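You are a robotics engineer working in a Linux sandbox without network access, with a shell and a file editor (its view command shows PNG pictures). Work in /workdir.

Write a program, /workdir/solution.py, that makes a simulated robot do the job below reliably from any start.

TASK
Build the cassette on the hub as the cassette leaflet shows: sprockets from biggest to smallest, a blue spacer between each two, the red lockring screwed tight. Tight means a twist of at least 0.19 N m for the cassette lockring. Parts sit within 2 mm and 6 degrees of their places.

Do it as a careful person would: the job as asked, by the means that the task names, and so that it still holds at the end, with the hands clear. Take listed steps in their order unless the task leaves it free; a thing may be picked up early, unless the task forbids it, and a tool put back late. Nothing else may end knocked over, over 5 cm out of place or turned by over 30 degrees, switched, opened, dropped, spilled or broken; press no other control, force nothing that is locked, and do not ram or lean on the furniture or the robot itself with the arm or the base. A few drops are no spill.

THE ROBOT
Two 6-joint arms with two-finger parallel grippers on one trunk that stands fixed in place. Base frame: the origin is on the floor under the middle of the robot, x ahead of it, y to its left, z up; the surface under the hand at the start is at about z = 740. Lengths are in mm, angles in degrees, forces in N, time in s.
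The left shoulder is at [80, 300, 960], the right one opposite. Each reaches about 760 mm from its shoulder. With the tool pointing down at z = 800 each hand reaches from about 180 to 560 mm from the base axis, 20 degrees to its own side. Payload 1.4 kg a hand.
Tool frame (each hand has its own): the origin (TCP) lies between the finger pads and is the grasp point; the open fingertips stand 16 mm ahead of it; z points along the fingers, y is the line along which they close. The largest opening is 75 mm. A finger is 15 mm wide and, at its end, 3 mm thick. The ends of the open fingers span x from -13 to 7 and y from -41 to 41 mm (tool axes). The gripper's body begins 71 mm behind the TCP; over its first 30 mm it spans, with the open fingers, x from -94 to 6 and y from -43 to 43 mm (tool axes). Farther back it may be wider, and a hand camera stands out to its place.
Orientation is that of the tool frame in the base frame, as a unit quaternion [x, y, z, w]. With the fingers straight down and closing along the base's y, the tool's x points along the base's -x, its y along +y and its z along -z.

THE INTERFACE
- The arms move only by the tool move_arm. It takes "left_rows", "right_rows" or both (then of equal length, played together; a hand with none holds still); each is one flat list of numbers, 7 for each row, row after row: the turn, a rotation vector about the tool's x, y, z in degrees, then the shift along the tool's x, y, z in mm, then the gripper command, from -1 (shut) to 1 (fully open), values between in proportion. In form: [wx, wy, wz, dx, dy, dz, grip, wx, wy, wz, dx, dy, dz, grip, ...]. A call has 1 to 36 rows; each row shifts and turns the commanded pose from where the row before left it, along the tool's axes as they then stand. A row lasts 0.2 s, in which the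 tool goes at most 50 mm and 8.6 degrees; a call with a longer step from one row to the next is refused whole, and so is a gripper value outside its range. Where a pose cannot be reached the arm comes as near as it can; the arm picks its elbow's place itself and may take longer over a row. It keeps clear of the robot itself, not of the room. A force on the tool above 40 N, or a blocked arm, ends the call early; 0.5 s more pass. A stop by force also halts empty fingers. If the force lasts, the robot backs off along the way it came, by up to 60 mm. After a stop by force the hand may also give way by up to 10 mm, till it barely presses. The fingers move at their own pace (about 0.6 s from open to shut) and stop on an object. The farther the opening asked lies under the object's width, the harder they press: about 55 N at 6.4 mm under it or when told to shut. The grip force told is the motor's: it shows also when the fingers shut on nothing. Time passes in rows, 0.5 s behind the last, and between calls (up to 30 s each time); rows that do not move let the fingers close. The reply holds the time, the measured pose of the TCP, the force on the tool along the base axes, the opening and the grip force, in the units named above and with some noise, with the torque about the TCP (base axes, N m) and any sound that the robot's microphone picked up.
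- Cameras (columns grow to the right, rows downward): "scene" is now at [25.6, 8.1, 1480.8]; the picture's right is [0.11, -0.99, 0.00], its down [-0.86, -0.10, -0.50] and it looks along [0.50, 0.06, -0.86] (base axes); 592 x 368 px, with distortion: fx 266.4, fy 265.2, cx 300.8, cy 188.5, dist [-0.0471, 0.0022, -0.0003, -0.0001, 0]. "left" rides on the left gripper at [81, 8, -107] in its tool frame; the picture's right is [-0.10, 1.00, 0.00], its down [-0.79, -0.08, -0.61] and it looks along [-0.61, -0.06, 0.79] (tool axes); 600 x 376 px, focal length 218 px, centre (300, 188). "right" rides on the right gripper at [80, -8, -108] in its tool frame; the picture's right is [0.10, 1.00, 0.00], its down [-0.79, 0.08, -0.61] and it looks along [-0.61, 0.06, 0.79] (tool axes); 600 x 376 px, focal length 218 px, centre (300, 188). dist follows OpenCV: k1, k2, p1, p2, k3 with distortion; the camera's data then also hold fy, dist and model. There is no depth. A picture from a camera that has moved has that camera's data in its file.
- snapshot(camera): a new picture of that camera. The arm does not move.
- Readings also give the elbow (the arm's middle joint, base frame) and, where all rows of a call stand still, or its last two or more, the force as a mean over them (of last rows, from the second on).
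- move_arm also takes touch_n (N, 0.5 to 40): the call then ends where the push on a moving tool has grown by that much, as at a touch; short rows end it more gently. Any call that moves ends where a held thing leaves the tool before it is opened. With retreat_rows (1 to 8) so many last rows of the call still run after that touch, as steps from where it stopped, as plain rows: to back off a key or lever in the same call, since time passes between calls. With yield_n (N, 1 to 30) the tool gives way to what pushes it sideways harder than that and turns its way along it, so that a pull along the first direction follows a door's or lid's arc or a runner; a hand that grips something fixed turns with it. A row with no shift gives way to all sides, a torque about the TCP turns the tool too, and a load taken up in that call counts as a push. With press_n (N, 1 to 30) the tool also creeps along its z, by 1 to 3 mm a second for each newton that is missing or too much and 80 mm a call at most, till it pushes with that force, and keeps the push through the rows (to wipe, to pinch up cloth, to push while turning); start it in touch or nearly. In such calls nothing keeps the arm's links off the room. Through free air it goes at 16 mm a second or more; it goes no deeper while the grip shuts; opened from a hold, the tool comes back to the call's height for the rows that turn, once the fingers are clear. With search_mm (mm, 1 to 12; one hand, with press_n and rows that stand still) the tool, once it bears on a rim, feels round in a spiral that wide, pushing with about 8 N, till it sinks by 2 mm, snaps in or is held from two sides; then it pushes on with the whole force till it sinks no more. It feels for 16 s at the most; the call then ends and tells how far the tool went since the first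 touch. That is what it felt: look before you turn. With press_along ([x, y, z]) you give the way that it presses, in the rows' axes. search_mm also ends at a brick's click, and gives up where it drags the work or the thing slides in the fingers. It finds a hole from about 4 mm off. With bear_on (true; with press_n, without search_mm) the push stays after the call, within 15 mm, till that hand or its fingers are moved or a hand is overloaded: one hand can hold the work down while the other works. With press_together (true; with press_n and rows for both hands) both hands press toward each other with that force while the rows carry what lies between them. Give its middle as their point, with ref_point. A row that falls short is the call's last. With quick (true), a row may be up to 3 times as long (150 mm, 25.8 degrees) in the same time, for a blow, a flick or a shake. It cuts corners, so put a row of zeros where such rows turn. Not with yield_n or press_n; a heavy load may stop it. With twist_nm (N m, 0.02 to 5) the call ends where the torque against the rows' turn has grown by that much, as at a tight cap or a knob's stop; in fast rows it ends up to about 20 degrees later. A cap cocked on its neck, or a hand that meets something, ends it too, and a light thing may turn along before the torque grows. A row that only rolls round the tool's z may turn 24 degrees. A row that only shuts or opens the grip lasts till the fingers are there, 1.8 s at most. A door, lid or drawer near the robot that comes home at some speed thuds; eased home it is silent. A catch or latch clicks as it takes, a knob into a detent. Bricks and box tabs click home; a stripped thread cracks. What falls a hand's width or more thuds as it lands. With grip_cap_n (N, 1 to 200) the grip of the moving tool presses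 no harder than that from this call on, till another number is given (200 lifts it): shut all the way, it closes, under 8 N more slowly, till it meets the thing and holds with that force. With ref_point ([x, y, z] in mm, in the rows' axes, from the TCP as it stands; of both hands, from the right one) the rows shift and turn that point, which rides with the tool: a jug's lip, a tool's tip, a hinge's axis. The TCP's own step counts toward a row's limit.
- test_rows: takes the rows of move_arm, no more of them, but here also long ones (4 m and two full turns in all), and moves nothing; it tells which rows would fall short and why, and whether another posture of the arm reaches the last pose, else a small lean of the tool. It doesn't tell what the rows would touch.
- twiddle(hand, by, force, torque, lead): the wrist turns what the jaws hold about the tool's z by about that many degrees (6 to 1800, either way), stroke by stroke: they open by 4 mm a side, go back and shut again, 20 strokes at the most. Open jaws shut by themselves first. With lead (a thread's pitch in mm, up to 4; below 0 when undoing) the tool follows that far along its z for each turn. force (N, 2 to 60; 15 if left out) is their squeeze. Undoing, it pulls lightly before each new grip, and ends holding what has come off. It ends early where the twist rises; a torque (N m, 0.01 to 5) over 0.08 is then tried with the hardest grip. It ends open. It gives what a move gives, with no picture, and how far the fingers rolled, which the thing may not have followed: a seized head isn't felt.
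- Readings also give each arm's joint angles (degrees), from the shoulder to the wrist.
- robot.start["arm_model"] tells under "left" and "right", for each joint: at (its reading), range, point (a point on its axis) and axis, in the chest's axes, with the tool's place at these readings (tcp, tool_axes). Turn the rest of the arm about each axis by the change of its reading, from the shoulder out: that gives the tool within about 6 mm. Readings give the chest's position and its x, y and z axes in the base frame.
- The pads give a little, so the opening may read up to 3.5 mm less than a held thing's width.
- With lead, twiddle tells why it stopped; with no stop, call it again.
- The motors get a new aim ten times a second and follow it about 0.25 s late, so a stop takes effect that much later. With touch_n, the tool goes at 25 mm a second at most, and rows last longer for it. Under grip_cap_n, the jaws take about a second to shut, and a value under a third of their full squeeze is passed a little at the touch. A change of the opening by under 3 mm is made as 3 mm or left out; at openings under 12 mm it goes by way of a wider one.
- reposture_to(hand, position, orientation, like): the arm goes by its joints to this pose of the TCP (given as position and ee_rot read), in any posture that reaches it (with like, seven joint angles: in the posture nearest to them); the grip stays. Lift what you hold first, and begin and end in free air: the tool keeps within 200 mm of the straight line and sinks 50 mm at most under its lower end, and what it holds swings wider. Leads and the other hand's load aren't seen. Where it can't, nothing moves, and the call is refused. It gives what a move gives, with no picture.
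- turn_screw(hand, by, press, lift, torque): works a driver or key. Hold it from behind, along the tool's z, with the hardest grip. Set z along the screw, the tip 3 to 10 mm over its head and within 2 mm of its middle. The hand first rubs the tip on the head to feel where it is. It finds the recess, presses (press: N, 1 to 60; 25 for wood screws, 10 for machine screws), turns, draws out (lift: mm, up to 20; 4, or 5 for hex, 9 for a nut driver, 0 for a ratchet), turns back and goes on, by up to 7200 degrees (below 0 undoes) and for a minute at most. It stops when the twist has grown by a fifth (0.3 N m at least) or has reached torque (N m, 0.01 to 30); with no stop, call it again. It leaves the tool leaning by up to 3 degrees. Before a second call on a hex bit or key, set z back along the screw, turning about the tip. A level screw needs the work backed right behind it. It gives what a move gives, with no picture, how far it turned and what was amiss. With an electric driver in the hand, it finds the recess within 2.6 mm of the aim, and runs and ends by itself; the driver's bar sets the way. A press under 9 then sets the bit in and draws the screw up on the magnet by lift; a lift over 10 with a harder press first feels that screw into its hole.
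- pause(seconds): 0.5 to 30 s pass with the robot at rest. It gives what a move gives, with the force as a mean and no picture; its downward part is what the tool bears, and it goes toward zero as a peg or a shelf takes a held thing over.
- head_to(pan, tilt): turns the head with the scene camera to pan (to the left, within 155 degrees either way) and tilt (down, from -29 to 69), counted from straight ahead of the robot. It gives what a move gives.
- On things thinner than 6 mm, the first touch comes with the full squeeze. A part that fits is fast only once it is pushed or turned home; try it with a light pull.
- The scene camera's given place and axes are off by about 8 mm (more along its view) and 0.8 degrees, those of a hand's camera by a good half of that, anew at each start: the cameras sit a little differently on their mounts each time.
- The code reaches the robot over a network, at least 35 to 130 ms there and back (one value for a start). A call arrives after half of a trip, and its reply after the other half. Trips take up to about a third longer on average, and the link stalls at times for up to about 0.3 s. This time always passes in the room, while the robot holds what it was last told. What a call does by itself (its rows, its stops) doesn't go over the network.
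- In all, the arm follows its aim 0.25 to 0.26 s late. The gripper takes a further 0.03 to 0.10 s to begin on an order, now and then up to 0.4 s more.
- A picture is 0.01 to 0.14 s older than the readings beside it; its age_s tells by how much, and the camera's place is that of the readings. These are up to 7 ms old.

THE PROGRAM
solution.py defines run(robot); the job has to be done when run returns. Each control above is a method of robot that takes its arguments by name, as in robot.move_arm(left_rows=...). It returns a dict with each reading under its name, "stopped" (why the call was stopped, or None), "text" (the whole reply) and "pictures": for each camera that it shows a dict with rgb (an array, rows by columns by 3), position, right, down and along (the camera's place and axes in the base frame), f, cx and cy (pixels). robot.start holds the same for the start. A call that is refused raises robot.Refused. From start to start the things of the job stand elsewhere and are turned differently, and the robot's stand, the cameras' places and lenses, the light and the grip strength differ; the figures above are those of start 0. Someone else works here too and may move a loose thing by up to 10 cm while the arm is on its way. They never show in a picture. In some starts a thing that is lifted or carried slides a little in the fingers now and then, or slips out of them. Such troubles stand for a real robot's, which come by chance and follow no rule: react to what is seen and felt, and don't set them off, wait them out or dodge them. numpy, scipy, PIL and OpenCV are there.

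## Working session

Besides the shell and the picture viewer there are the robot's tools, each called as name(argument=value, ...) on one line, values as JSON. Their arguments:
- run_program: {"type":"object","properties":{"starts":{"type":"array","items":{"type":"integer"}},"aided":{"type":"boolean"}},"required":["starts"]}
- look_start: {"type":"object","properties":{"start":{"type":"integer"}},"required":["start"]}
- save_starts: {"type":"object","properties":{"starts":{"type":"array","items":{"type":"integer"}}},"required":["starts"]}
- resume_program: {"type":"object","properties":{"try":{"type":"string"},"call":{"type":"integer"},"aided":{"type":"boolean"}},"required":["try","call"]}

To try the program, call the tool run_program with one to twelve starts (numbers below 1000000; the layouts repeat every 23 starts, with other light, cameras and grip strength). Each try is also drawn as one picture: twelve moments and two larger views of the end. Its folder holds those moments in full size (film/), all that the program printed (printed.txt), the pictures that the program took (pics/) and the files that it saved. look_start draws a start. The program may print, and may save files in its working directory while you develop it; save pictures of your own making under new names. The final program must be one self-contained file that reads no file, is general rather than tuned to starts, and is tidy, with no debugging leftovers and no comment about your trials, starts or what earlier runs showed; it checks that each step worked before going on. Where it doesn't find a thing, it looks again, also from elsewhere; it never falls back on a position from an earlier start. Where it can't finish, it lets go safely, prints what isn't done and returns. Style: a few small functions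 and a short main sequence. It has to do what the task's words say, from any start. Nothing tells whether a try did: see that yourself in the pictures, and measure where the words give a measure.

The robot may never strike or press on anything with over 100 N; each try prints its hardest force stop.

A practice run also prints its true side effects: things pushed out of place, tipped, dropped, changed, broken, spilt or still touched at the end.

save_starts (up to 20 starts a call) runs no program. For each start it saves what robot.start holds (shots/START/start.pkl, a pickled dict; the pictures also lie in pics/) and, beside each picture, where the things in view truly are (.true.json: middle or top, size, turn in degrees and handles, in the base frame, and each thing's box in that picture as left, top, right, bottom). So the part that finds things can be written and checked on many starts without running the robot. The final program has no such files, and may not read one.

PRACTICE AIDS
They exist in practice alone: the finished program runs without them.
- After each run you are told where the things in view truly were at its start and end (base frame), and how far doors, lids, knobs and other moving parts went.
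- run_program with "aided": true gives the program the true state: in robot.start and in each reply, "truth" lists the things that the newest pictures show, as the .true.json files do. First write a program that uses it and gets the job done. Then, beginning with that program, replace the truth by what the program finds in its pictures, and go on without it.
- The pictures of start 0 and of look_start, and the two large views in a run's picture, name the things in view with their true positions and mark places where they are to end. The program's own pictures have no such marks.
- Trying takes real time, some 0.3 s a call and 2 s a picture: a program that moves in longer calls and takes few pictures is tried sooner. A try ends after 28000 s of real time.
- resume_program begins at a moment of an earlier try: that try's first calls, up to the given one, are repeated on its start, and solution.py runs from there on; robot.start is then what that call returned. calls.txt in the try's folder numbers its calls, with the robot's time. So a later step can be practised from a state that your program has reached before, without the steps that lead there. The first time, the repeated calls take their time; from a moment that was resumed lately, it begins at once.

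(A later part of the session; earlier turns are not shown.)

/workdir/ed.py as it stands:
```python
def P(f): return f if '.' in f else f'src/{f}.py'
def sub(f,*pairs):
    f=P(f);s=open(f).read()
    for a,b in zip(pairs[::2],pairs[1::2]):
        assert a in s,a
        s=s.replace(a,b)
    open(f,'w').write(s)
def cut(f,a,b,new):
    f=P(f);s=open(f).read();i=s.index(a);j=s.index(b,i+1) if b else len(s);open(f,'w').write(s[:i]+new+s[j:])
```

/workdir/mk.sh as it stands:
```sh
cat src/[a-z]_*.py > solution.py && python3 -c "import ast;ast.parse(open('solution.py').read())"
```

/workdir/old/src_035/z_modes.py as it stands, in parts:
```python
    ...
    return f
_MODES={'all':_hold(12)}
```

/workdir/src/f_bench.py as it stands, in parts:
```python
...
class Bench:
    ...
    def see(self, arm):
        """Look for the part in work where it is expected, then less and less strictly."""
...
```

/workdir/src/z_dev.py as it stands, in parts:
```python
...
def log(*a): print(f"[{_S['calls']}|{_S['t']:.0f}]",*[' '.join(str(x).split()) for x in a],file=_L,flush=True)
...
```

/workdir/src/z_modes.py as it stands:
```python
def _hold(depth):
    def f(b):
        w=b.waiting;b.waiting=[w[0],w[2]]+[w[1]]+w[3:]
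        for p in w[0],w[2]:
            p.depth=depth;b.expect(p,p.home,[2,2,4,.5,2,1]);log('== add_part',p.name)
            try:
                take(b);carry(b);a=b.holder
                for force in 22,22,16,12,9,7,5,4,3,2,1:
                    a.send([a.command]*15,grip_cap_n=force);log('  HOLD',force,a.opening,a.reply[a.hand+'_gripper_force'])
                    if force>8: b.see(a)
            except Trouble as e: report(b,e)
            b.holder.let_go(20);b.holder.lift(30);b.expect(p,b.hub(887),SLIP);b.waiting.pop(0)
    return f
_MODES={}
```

```bash
cd /workdir && python3 - <<'E'
from ed import *
sub('z_modes',"_MODES={}","_MODES={'all':_hold(12)}","for force in 22,22,16,12,9,7,5,4,3,2,1:","for force in 22,12,7,4,1:","if force>8: b.see(a)","b.see(a)")
E
sh mk.sh
```

```text
(no output)
```

run_program(starts=[16,69,78,24,82,71], aided=true)

```text
start 16: the program ran to its end; ended at 143 s after 62 calls; force stops 0; side effects: none; picture: runs/036_start16/film.png
truly, at the start (base frame, mm): twenty-eight tooth sprocket middle [579.0, 206.0, 811.0], turned -88.0 degrees; cassette spacer middle [513.0, -42.0, 763.0], turned -88.0 degrees; twenty-five tooth sprocket middle [569.0, 453.0, 805.0], turned -88.0 degrees; cassette spacer middle [516.0, -117.0, 763.0], turned -88.0 degrees; twenty-three tooth sprocket middle [598.0, -253.0, 801.0], turned -88.0 degrees; cassette spacer middle [519.0, -192.0, 763.0], turned -88.0 degrees; twenty-one tooth sprocket middle [588.0, -12.0, 797.0], turned -88.0 degrees; cassette spacer middle [522.0, -267.0, 763.0], turned -88.0 degrees; nineteen tooth sprocket middle [574.0, 332.0, 793.0], turned -88.0 degrees; cassette spacer middle [438.0, -45.0, 763.0], turned -88.0 degrees; seventeen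 tooth sprocket middle [593.0, -130.0, 789.0], turned -88.0 degrees; cassette spacer middle [441.0, -120.0, 763.0], turned -88.0 degrees; fifteen tooth sprocket middle [458.0, 375.0, 763.0], turned 17.0 degrees; cassette spacer middle [444.0, -195.0, 763.0], turned -88.0 degrees; fourteen tooth sprocket middle [454.0, 467.0, 763.0], turned 10.0 degrees; cassette spacer middle [447.0, -270.0, 763.0], turned -88.0 degrees
truly, at the end (base frame, mm): twenty-eight tooth sprocket middle [458.0, 87.0, 850.0], turned -87.0 degrees; cassette spacer middle [513.0, -42.0, 763.0], turned -88.0 degrees; twenty-five tooth sprocket middle [457.0, 85.0, 888.0], turned -94.0 degrees; cassette spacer middle [516.0, -117.0, 763.0], turned -88.0 degrees; twenty-three tooth sprocket middle [598.0, -253.0, 801.0], turned -88.0 degrees; cassette spacer middle [519.0, -192.0, 763.0], turned -88.0 degrees; twenty-one tooth sprocket middle [588.0, -12.0, 797.0], turned -88.0 degrees; cassette spacer middle [522.0, -267.0, 763.0], turned -88.0 degrees; nineteen tooth sprocket middle [574.0, 332.0, 793.0], turned -88.0 degrees; cassette spacer middle [438.0, -45.0, 763.0], turned -88.0 degrees; seventeen tooth sprocket middle [593.0, -130.0, 789.0], turned -88.0 degrees; cassette spacer middle [441.0, -120.0, 763.0], turned -88.0 degrees; fifteen tooth sprocket middle [458.0, 375.0, 763.0], turned 17.0 degrees; cassette spacer middle [444.0, -195.0, 763.0], turned -88.0 degrees; fourteen tooth sprocket middle [454.0, 467.0, 763.0], turned 10.0 degrees; cassette spacer middle [447.0, -270.0, 763.0], turned -88.0 degrees
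The cassette is built and its lockring is tight.

start 69: the program ran to its end; ended at 143 s after 70 calls; force stops 0; side effects: none; picture: runs/036_start69/film.png
truly, at the start (base frame, mm): twenty-eight tooth sprocket middle [548.0, 152.0, 811.0], turned -85.0 degrees; cassette spacer middle [494.0, -98.0, 763.0], turned -85.0 degrees; twenty-five tooth sprocket middle [527.0, 400.0, 805.0], turned -85.0 degrees; cassette spacer middle [500.0, -173.0, 763.0], turned -85.0 degrees; twenty-three tooth sprocket middle [588.0, -305.0, 801.0], turned -85.0 degrees; cassette spacer middle [506.0, -247.0, 763.0], turned -85.0 degrees; twenty-one tooth sprocket middle [567.0, -65.0, 797.0], turned -85.0 degrees; cassette spacer middle [513.0, -322.0, 763.0], turned -85.0 degrees; nineteen tooth sprocket middle [537.0, 278.0, 793.0], turned -85.0 degrees; cassette spacer middle [419.0, -104.0, 763.0], turned -85.0 degrees; seventeen tooth sprocket middle [577.0, -182.0, 789.0], turned -85.0 degrees; cassette spacer middle [425.0, -179.0, 763.0], turned -85.0 degrees; fifteen tooth sprocket middle [420.0, 316.0, 763.0], turned 20.0 degrees; cassette spacer middle [432.0, -254.0, 763.0], turned -85.0 degrees; fourteen tooth sprocket middle [412.0, 408.0, 763.0], turned 13.0 degrees; cassette spacer middle [438.0, -328.0, 763.0], turned -85.0 degrees
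truly, at the end (base frame, mm): twenty-eight tooth sprocket middle [432.0, 25.0, 888.0], turned -77.0 degrees; cassette spacer middle [494.0, -98.0, 763.0], turned -85.0 degrees; twenty-five tooth sprocket middle [435.0, 27.0, 890.0], turned -90.0 degrees; cassette spacer middle [500.0, -173.0, 763.0], turned -85.0 degrees; twenty-three tooth sprocket middle [588.0, -305.0, 801.0], turned -85.0 degrees; cassette spacer middle [506.0, -247.0, 763.0], turned -85.0 degrees; twenty-one tooth sprocket middle [567.0, -65.0, 797.0], turned -85.0 degrees; cassette spacer middle [513.0, -322.0, 763.0], turned -85.0 degrees; nineteen tooth sprocket middle [537.0, 278.0, 793.0], turned -85.0 degrees; cassette spacer middle [419.0, -104.0, 763.0], turned -85.0 degrees; seventeen tooth sprocket middle [577.0, -182.0, 789.0], turned -85.0 degrees; cassette spacer middle [425.0, -179.0, 763.0], turned -85.0 degrees; fifteen tooth sprocket middle [420.0, 316.0, 763.0], turned 20.0 degrees; cassette spacer middle [432.0, -254.0, 763.0], turned -85.0 degrees; fourteen tooth sprocket middle [412.0, 408.0, 763.0], turned 13.0 degrees; cassette spacer middle [438.0, -328.0, 763.0], turned -85.0 degrees
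The cassette is built and its lockring is tight.

start 78: the program ran to its end; ended at 147 s after 68 calls; force stops 0; side effects: none; picture: runs/036_start78/film.png
truly, at the start (base frame, mm): twenty-eight tooth sprocket middle [585.0, 165.0, 811.0], turned -87.0 degrees; cassette spacer middle [523.0, -83.0, 763.0], turned -87.0 degrees; twenty-five tooth sprocket middle [571.0, 413.0, 805.0], turned -87.0 degrees; cassette spacer middle [527.0, -158.0, 763.0], turned -87.0 degrees; twenty-three tooth sprocket middle [611.0, -293.0, 801.0], turned -87.0 degrees; cassette spacer middle [531.0, -233.0, 763.0], turned -87.0 degrees; twenty-one tooth sprocket middle [597.0, -52.0, 797.0], turned -87.0 degrees; cassette spacer middle [536.0, -308.0, 763.0], turned -87.0 degrees; nineteen tooth sprocket middle [578.0, 291.0, 793.0], turned -87.0 degrees; cassette spacer middle [448.0, -88.0, 763.0], turned -87.0 degrees; seventeen tooth sprocket middle [604.0, -170.0, 789.0], turned -87.0 degrees; cassette spacer middle [452.0, -162.0, 763.0], turned -87.0 degrees; fifteen tooth sprocket middle [462.0, 333.0, 763.0], turned 18.0 degrees; cassette spacer middle [457.0, -237.0, 763.0], turned -87.0 degrees; fourteen tooth sprocket middle [457.0, 424.0, 763.0], turned 11.0 degrees; cassette spacer middle [461.0, -312.0, 763.0], turned -87.0 degrees
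truly, at the end (base frame, mm): twenty-eight tooth sprocket middle [466.0, 44.0, 850.0], turned -86.0 degrees; cassette spacer middle [523.0, -83.0, 763.0], turned -87.0 degrees; twenty-five tooth sprocket middle [464.0, 46.0, 888.0], turned 44.0 degrees; cassette spacer middle [527.0, -158.0, 763.0], turned -87.0 degrees; twenty-three tooth sprocket middle [611.0, -293.0, 801.0], turned -87.0 degrees; cassette spacer middle [531.0, -233.0, 763.0], turned -87.0 degrees; twenty-one tooth sprocket middle [597.0, -52.0, 797.0], turned -87.0 degrees; cassette spacer middle [536.0, -308.0, 763.0], turned -87.0 degrees; nineteen tooth sprocket middle [578.0, 291.0, 793.0], turned -87.0 degrees; cassette spacer middle [448.0, -88.0, 763.0], turned -87.0 degrees; seventeen tooth sprocket middle [604.0, -170.0, 789.0], turned -87.0 degrees; cassette spacer middle [452.0, -162.0, 763.0], turned -87.0 degrees; fifteen tooth sprocket middle [462.0, 333.0, 763.0], turned 18.0 degrees; cassette spacer middle [457.0, -237.0, 763.0], turned -87.0 degrees; fourteen tooth sprocket middle [457.0, 424.0, 763.0], turned 11.0 degrees; cassette spacer middle [461.0, -312.0, 763.0], turned -87.0 degrees
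The cassette is built and its lockring is tight.

start 24: the program ran to its end; ended at 136 s after 63 calls; force stops 0; side effects: none; picture: runs/036_start24/film.png
truly, at the start (base frame, mm): twenty-eight tooth sprocket middle [559.0, 131.0, 811.0], turned -87.0 degrees; cassette spacer middle [494.0, -116.0, 763.0], turned -87.0 degrees; twenty-five tooth sprocket middle [548.0, 379.0, 805.0], turned -87.0 degrees; cassette spacer middle [497.0, -191.0, 763.0], turned -87.0 degrees; twenty-three tooth sprocket middle [579.0, -327.0, 801.0], turned -87.0 degrees; cassette spacer middle [500.0, -266.0, 763.0], turned -87.0 degrees; twenty-one tooth sprocket middle [568.0, -86.0, 797.0], turned -87.0 degrees; cassette spacer middle [504.0, -341.0, 763.0], turned -87.0 degrees; nineteen tooth sprocket middle [553.0, 257.0, 793.0], turned -87.0 degrees; cassette spacer middle [419.0, -120.0, 763.0], turned -87.0 degrees; seventeen tooth sprocket middle [574.0, -204.0, 789.0], turned -87.0 degrees; cassette spacer middle [422.0, -195.0, 763.0], turned -87.0 degrees; fifteen tooth sprocket middle [437.0, 300.0, 763.0], turned 18.0 degrees; cassette spacer middle [425.0, -270.0, 763.0], turned -87.0 degrees; fourteen tooth sprocket middle [433.0, 392.0, 763.0], turned 11.0 degrees; cassette spacer middle [429.0, -344.0, 763.0], turned -87.0 degrees
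truly, at the end (base frame, mm): twenty-eight tooth sprocket middle [440.0, 9.0, 890.0], turned -86.0 degrees; cassette spacer middle [494.0, -116.0, 763.0], turned -87.0 degrees; twenty-five tooth sprocket middle [446.0, 2.0, 892.0], turned 58.0 degrees; cassette spacer middle [497.0, -191.0, 763.0], turned -87.0 degrees; twenty-three tooth sprocket middle [579.0, -327.0, 801.0], turned -87.0 degrees; cassette spacer middle [500.0, -266.0, 763.0], turned -87.0 degrees; twenty-one tooth sprocket middle [568.0, -86.0, 797.0], turned -87.0 degrees; cassette spacer middle [504.0, -341.0, 763.0], turned -87.0 degrees; nineteen tooth sprocket middle [553.0, 257.0, 793.0], turned -87.0 degrees; cassette spacer middle [419.0, -120.0, 763.0], turned -87.0 degrees; seventeen tooth sprocket middle [574.0, -204.0, 789.0], turned -87.0 degrees; cassette spacer middle [422.0, -195.0, 763.0], turned -87.0 degrees; fifteen tooth sprocket middle [437.0, 300.0, 763.0], turned 18.0 degrees; cassette spacer middle [425.0, -270.0, 763.0], turned -87.0 degrees; fourteen tooth sprocket middle [433.0, 392.0, 763.0], turned 11.0 degrees; cassette spacer middle [429.0, -344.0, 763.0], turned -87.0 degrees
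The cassette is built and its lockring is tight.

start 82: the program ran to its end; ended at 135 s after 62 calls; force stops 0; side effects: none; picture: runs/036_start82/film.png
truly, at the start (base frame, mm): twenty-eight tooth sprocket middle [523.0, 201.0, 811.0], turned -83.0 degrees; cassette spacer middle [476.0, -51.0, 763.0], turned -83.0 degrees; twenty-five tooth sprocket middle [493.0, 447.0, 805.0], turned -83.0 degrees; cassette spacer middle [485.0, -126.0, 763.0], turned -83.0 degrees; twenty-three tooth sprocket middle [577.0, -255.0, 801.0], turned -83.0 degrees; cassette spacer middle [494.0, -200.0, 763.0], turned -83.0 degrees; twenty-one tooth sprocket middle [548.0, -16.0, 797.0], turned -83.0 degrees; cassette spacer middle [503.0, -275.0, 763.0], turned -83.0 degrees; nineteen tooth sprocket middle [508.0, 326.0, 793.0], turned -83.0 degrees; cassette spacer middle [402.0, -60.0, 763.0], turned -83.0 degrees; seventeen tooth sprocket middle [562.0, -133.0, 789.0], turned -83.0 degrees; cassette spacer middle [410.0, -135.0, 763.0], turned -83.0 degrees; fifteen tooth sprocket middle [389.0, 360.0, 763.0], turned 22.0 degrees; cassette spacer middle [419.0, -209.0, 763.0], turned -83.0 degrees; fourteen tooth sprocket middle [378.0, 451.0, 763.0], turned 15.0 degrees; cassette spacer middle [428.0, -283.0, 763.0], turned -83.0 degrees
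truly, at the end (base frame, mm): twenty-eight tooth sprocket middle [413.0, 70.0, 891.0], turned -81.0 degrees; cassette spacer middle [476.0, -51.0, 763.0], turned -83.0 degrees; twenty-five tooth sprocket middle [419.0, 70.0, 891.0], turned -90.0 degrees; cassette spacer middle [485.0, -126.0, 763.0], turned -83.0 degrees; twenty-three tooth sprocket middle [577.0, -255.0, 801.0], turned -83.0 degrees; cassette spacer middle [494.0, -200.0, 763.0], turned -83.0 degrees; twenty-one tooth sprocket middle [548.0, -16.0, 797.0], turned -83.0 degrees; cassette spacer middle [503.0, -275.0, 763.0], turned -83.0 degrees; nineteen tooth sprocket middle [508.0, 326.0, 793.0], turned -83.0 degrees; cassette spacer middle [402.0, -60.0, 763.0], turned -83.0 degrees; seventeen tooth sprocket middle [562.0, -133.0, 789.0], turned -83.0 degrees; cassette spacer middle [410.0, -135.0, 763.0], turned -83.0 degrees; fifteen tooth sprocket middle [389.0, 360.0, 763.0], turned 22.0 degrees; cassette spacer middle [419.0, -209.0, 763.0], turned -83.0 degrees; fourteen tooth sprocket middle [378.0, 451.0, 763.0], turned 15.0 degrees; cassette spacer middle [428.0, -283.0, 763.0], turned -83.0 degrees
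The cassette is built and its lockring is tight.

start 71: the program ran to its end; ended at 153 s after 73 calls; force stops 0; side effects: none; picture: runs/036_start71/film.png
truly, at the start (base frame, mm): twenty-eight tooth sprocket middle [588.0, 34.0, 811.0], turned -97.0 degrees; cassette spacer middle [483.0, -200.0, 763.0], turned -97.0 degrees; twenty-five tooth sprocket middle [618.0, 280.0, 805.0], turned -97.0 degrees; cassette spacer middle [474.0, -275.0, 763.0], turned -97.0 degrees; twenty-three tooth sprocket middle [533.0, -422.0, 801.0], turned -97.0 degrees; cassette spacer middle [465.0, -349.0, 763.0], turned -97.0 degrees; twenty-one tooth sprocket middle [562.0, -183.0, 797.0], turned -97.0 degrees; cassette spacer middle [456.0, -423.0, 763.0], turned -97.0 degrees; nineteen tooth sprocket middle [604.0, 159.0, 793.0], turned -97.0 degrees; cassette spacer middle [409.0, -191.0, 763.0], turned -97.0 degrees; seventeen tooth sprocket middle [548.0, -300.0, 789.0], turned -97.0 degrees; cassette spacer middle [400.0, -266.0, 763.0], turned -97.0 degrees; fifteen tooth sprocket middle [496.0, 220.0, 763.0], turned 8.0 degrees; cassette spacer middle [391.0, -340.0, 763.0], turned -97.0 degrees; fourteen tooth sprocket middle [507.0, 311.0, 763.0], turned 1.0 degrees; cassette spacer middle [382.0, -414.0, 763.0], turned -97.0 degrees
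truly, at the end (base frame, mm): twenty-eight tooth sprocket middle [450.0, -65.0, 850.0], turned -97.0 degrees; cassette spacer middle [483.0, -200.0, 763.0], turned -97.0 degrees; twenty-five tooth sprocket middle [450.0, -64.0, 852.0], turned 24.0 degrees; cassette spacer middle [474.0, -275.0, 763.0], turned -97.0 degrees; twenty-three tooth sprocket middle [533.0, -422.0, 801.0], turned -97.0 degrees; cassette spacer middle [465.0, -349.0, 763.0], turned -97.0 degrees; twenty-one tooth sprocket middle [562.0, -183.0, 797.0], turned -97.0 degrees; cassette spacer middle [456.0, -423.0, 763.0], turned -97.0 degrees; nineteen tooth sprocket middle [604.0, 159.0, 793.0], turned -97.0 degrees; cassette spacer middle [409.0, -191.0, 763.0], turned -97.0 degrees; seventeen tooth sprocket middle [548.0, -300.0, 789.0], turned -97.0 degrees; cassette spacer middle [400.0, -266.0, 763.0], turned -97.0 degrees; fifteen tooth sprocket middle [496.0, 220.0, 763.0], turned 8.0 degrees; cassette spacer middle [391.0, -340.0, 763.0], turned -97.0 degrees; fourteen tooth sprocket middle [507.0, 311.0, 763.0], turned 1.0 degrees; cassette spacer middle [382.0, -414.0, 763.0], turned -97.0 degrees
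The cassette is built and its lockring is tight.
```

```bash
cd /workdir && cat > hl.py <<'E'
import sys,glob,re
for d in sorted(glob.glob(f'runs/{sys.argv[1]}_start*')):
    o=[]
    for l in open(d+'/log.txt'):
        if '== add_part' in l: o.append('\n'+d[-2:]+' '+l.split('add_part ')[1][:2])
        elif ' plan ' in l and 'depth' in l: o.append(re.search(r'\[-?\d[^|]*?\]',l[8:]).group(0)+'n%.0f'%float(l.split()[-1]))
        elif 'grip (0' in l: o.append('w'+l.split('-> ')[1].split()[0])
        elif 'HOLD' in l: o.append('F'+l.split()[-1])
        elif 'inhand' in l and 'FAIL' not in l:
            v=re.findall(r'-?\d+\.\d*',l.split('inhand')[1]);s='(%.0f,%.0f)'%(float(v[3]),float(v[4]))
            if o[-1][0]=='(': o.pop()
            o.append(s)
        elif 'TROUBLE' in l: o.append('DROP' if 'left the tool' in l else l[-60:])
    print(' '.join(o),end='')
E
python3 hl.py 036
```

```text
16 28 [-26. -3.]n5 w45.5 (-0,-0) F18.9 (-0,-0) F10.9 (-1,-1) DROP 
16 25 [-37.8 -6. ]n-5 w38.7 (0,0) F21.0 (0,0) F11.2 (1,0) F5.9 (0,2) F5.8 (0,2) F5.4 (-0,4)
24 28 [-32. -3.]n5 w45.3 (-0,-0) F17.4 (-0,-0) F12.8 (-0,-1) DROP 
24 25 [-37.8 6. ]n5 w39.1 (1,2) F17.6 (1,2) F12.6 (1,2) F7.0 (1,2) F7.9 (1,2) F5.8 (1,2)
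69 28 [-32. -3.]n5 w45.1 (-0,-0) F18.8 (-0,-0) F12.0 (-0,-0) DROP 
69 25 [-37. -12.]n-5 w38.3 (0,0) F22.1 (0,0) F12.0 (0,0) F6.7 (-0,0) F6.8 (-0,0) F5.6 (-0,1)
71 28 [-19.9 -6. ]n0 w44.8 (-0,0) F17.5 (-0,1) F12.2 (-0,0) F6.9 (-0,0) F7.1 (-0,0) F6.1 (-0,0) 
71 25 [-34.9 3. ]n5 w38.8 (-2,2) F17.1 (-2,2) F12.3 (-2,2) F6.9 (-2,2) F5.8 (-2,2) F6.2 (-2,2)
78 28 [-32. -3.]n5 w45.4 (-0,0) F18.4 (-0,0) F12.0 (-1,-0) F6.9 (-1,-1) F6.4 (-1,-1) F5.2 (-2,-1) 
78 25 [-37.8 6. ]n5 w38.9 (-1,0) F20.2 (-1,0) F12.2 (-1,0) F7.0 (-1,2) F6.2 (-1,2) F5.5 (-0,3)
82 28 [-32. -3.]n5 w45.3 (-1,0) F19.9 (-1,0) F11.4 (-1,-0) DROP 
82 25 [-37.5 -9. ]n-5 w38.9 (0,0) F19.3 (0,0) F10.1 (0,2) F9.4 (0,2) F5.6 (0,2) F5.4 (-0,2)
```

```bash
cd /workdir && cat dl.py && python3 dl.py 034 | cut -c1-260
```

```text
# dl.py RUN : outcome of injected drops
import sys,glob,re
for d in sorted(glob.glob(f'runs/{sys.argv[1]}_start*'),key=lambda d:int(d.split('start')[1])):
    o=[]
    for l in open(d+'/log.txt'):
        c=l[1:l.index('|')];w=l.split('] ',1)[1].strip()
        if '== add_part' in l: n=l.split('add_part ')[1].strip();o.append([d.split('start')[1],c,n[:2] if 'tooth' in n else n[0]+n[-1]])
        elif w.startswith(('INJECT','LIES')):
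            w=re.sub(r'\.\d*|array|[(),]|NJECT|IES','',w).replace('[ ','[')
            if w not in o[-1]: o[-1].append(w)
        elif w.startswith('FOUND') and not o[-1][-1].startswith(('F','no')): o[-1].append('F'+w[7:10])
        elif 'TROUBLE' in l and 'skip' not in l and 'injected' not in l:
            t=l.split('Trouble(')[-1][1:-3].replace('it ','').replace('the ','').replace('is ','')[:22]
            if t not in o[-1]: o[-1].append(t)
    for x in o: print(*x)
92 13 25 I [-110 -60 931] L [-112 -68 804] -132 65 F.37 nowhere to be seen could not be fitted
92 85 21 I [-114 -144 931] L [-105 -116 851] 116 0 F.70
92 129 19 I [-135 -83 928] L [-80 -50 786] 11 54 F.32 nowhere to be seen could not be fitted
92 197 17 I [-105 -193 916] L [-27 -178 765] 64 17 F.68 doesn't go onto hub L [-106 -117 886] 77 4 F.61
94 13 s1 I [-149 -221 875 ] L [-148 -223 764] -100 22 F.62
94 82 14 I [-118 263 810] L [-111 264 769] 1 0 F.65 doesn't go onto hub L [-125 -116 892] -7 4 F.67
94 223 s8 I [-125 -116 936 ] L [-121 -119 887] -75 29 F.00 nowhere to be seen could not be fitted
94 288 lg I [-126 -109 949] L F.64 no hand reaches it could not be fitted
96 13 s5 I [-127 -115 937] L [-133 -120 886] -53 29 [-85 -323 766] -92 0 [-86 -398 766] -92 0 [-87 -474 766] -92 0 [-160 -247 765] -92 0 [-160 -323 765] -92 0 [-161 -398 765] -92 0 [-162 -473 765] -92 0 F.49
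96 84 17 I [-143 -134 928 ] L [-93 -183 773] 47 156 F.74 doesn't go onto hub L [-134 -117 881] 28 172 F.75
96 230 15 I [-125 -74 930] L [-123 -26 774] -12 175 F.72
96 298 14 I [-126 -42 907] L [-131 -47 775] -41 8 F.72
98 13 s2 I [-152 -313 818] L F.58
98 76 23 I [-28 -389 897] L [-7 -378 802] 134 72 F.19 nowhere to be seen could not be fitted
98 145 19 I [-51 43 899 ] L [-58 57 766] 50 171 F.78
98 227 17 right hand held up L [-5 -339 794] -112 88 F.35 nowhere to be seen could not be fitted
99 13 25 I [-136 -134 941] left hand held up L [-2 -120 754] 167 180 F.80 no hand reaches it L [-6 -117 754] 167 180 F.80 L [-5 -117 754] 167 180 F.80 L [-5 -118 754] 167 180 F.79 could not be fitted
99 146 23 I [-157 -125 924 ] L [-109 -111 889] 19 0 F.80 left hand has no free  L [-109 -111 890] 19 0 F.79 L [-108 -111 890] 19 0 F.80 could not be fitted
99 294 s4 I [-134 -179 912] L [-57 -241 764] -85 0 [-57 -316 764] -85 0 [-57 -392 764] -85 0 [-57 -466 764] -85 0 [-133 -241 764] -85 0 [-133 -316 764] -85 0 [-133 -392 764] -85 0 [-119 -196 754] -1 180 F.47 no hand reaches it L [-57 -241 764] -85 0 [-57 -316 
99 435 lg I [-131 -108 929] L F.53
101 13 23 I [-108 -170 929] L [-100 -197 774] -77 175 F.80
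101 101 s6 I [-103 -223 901] L [-104 -231 765] -96 22 F.47
101 189 14 I [-127 -109 933] L [-405 128 773] -34 90 F.34 nowhere to be seen could not be fitted
101 259 lg I [-126 -91 953] L F.63
103 13 28 I [-72 -50 984] L [-59 -94 767] -117 12 F.77 left arm's move ended  L [-55 -89 775] -117 2 F.78 L [-48 -97 772] -138 16 F.73
103 176 19 I [-14 109 885]
103 244 14 I [-124 105 878] L [-133 114 766] -17 18 F.59
103 327 13 I [-128 -108 942] L nowhere to be seen could not be fitted
104 13 28 I [-103 -72 965] L [-43 -20 778] 17 179 F.77
104 90 25 I [-125 -76 926] L [-127 -121 860] -91 0 F.45
104 134 23 I [-114 -146 928] L [-130 -121 896] 129 5 F.68
104 204 13 I [-125 -108 937] L F.65 no hand reaches it fingers missed it F.68 no hand reaches there could not be fitted
105 13 s1 I [-125 -122 952] L [-81 -257 763] -83 0 [-83 -333 763] -83 0 [-84 -407 763] -83 0 [-85 -483 763] -83 0 [-132 -133 886] -63 49 [-158 -331 763] -83 0 [-159 -406 763] -83 0 [-160 -480 763] -83 0 F.00
105 87 23 I [-88 -211 931] L [-106 -208 772] 134 5 F.80 no hand reaches there L [-101 -140 823] 94 87 F.15 nowhere to be seen could not be fitted
105 203 21 stuck L [-5 -235 801] 27 92 F.46 I [-76 -158 979] L [-63 -216 773] -52 169 F.76
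105 352 17 I [-12 -322 868]
106 13 28 I [-14 -12 927]
106 74 21 I [-81 -167 977] L [46 -98 756] 49 167 F.76 no hand reaches it L [46 -98 755] 49 167 F.76 L [47 -98 756] 49 167 F.75 L [47 -98 755] 49 167 F.74 could not be fitted
106 222 s5 I [-84 -224 868 ] L [-81 -226 764] -99 24 F.61
106 291 lg I [-128 -113 936] L F.68
```

```bash
cd /workdir && python3 - <<'E'
from ed import *
sub('z_modes',"_MODES={'all':_hold(12)}","_MODES={}")
E
sh mk.sh; cp -r src old/src_037
```

```text
(no output)
```

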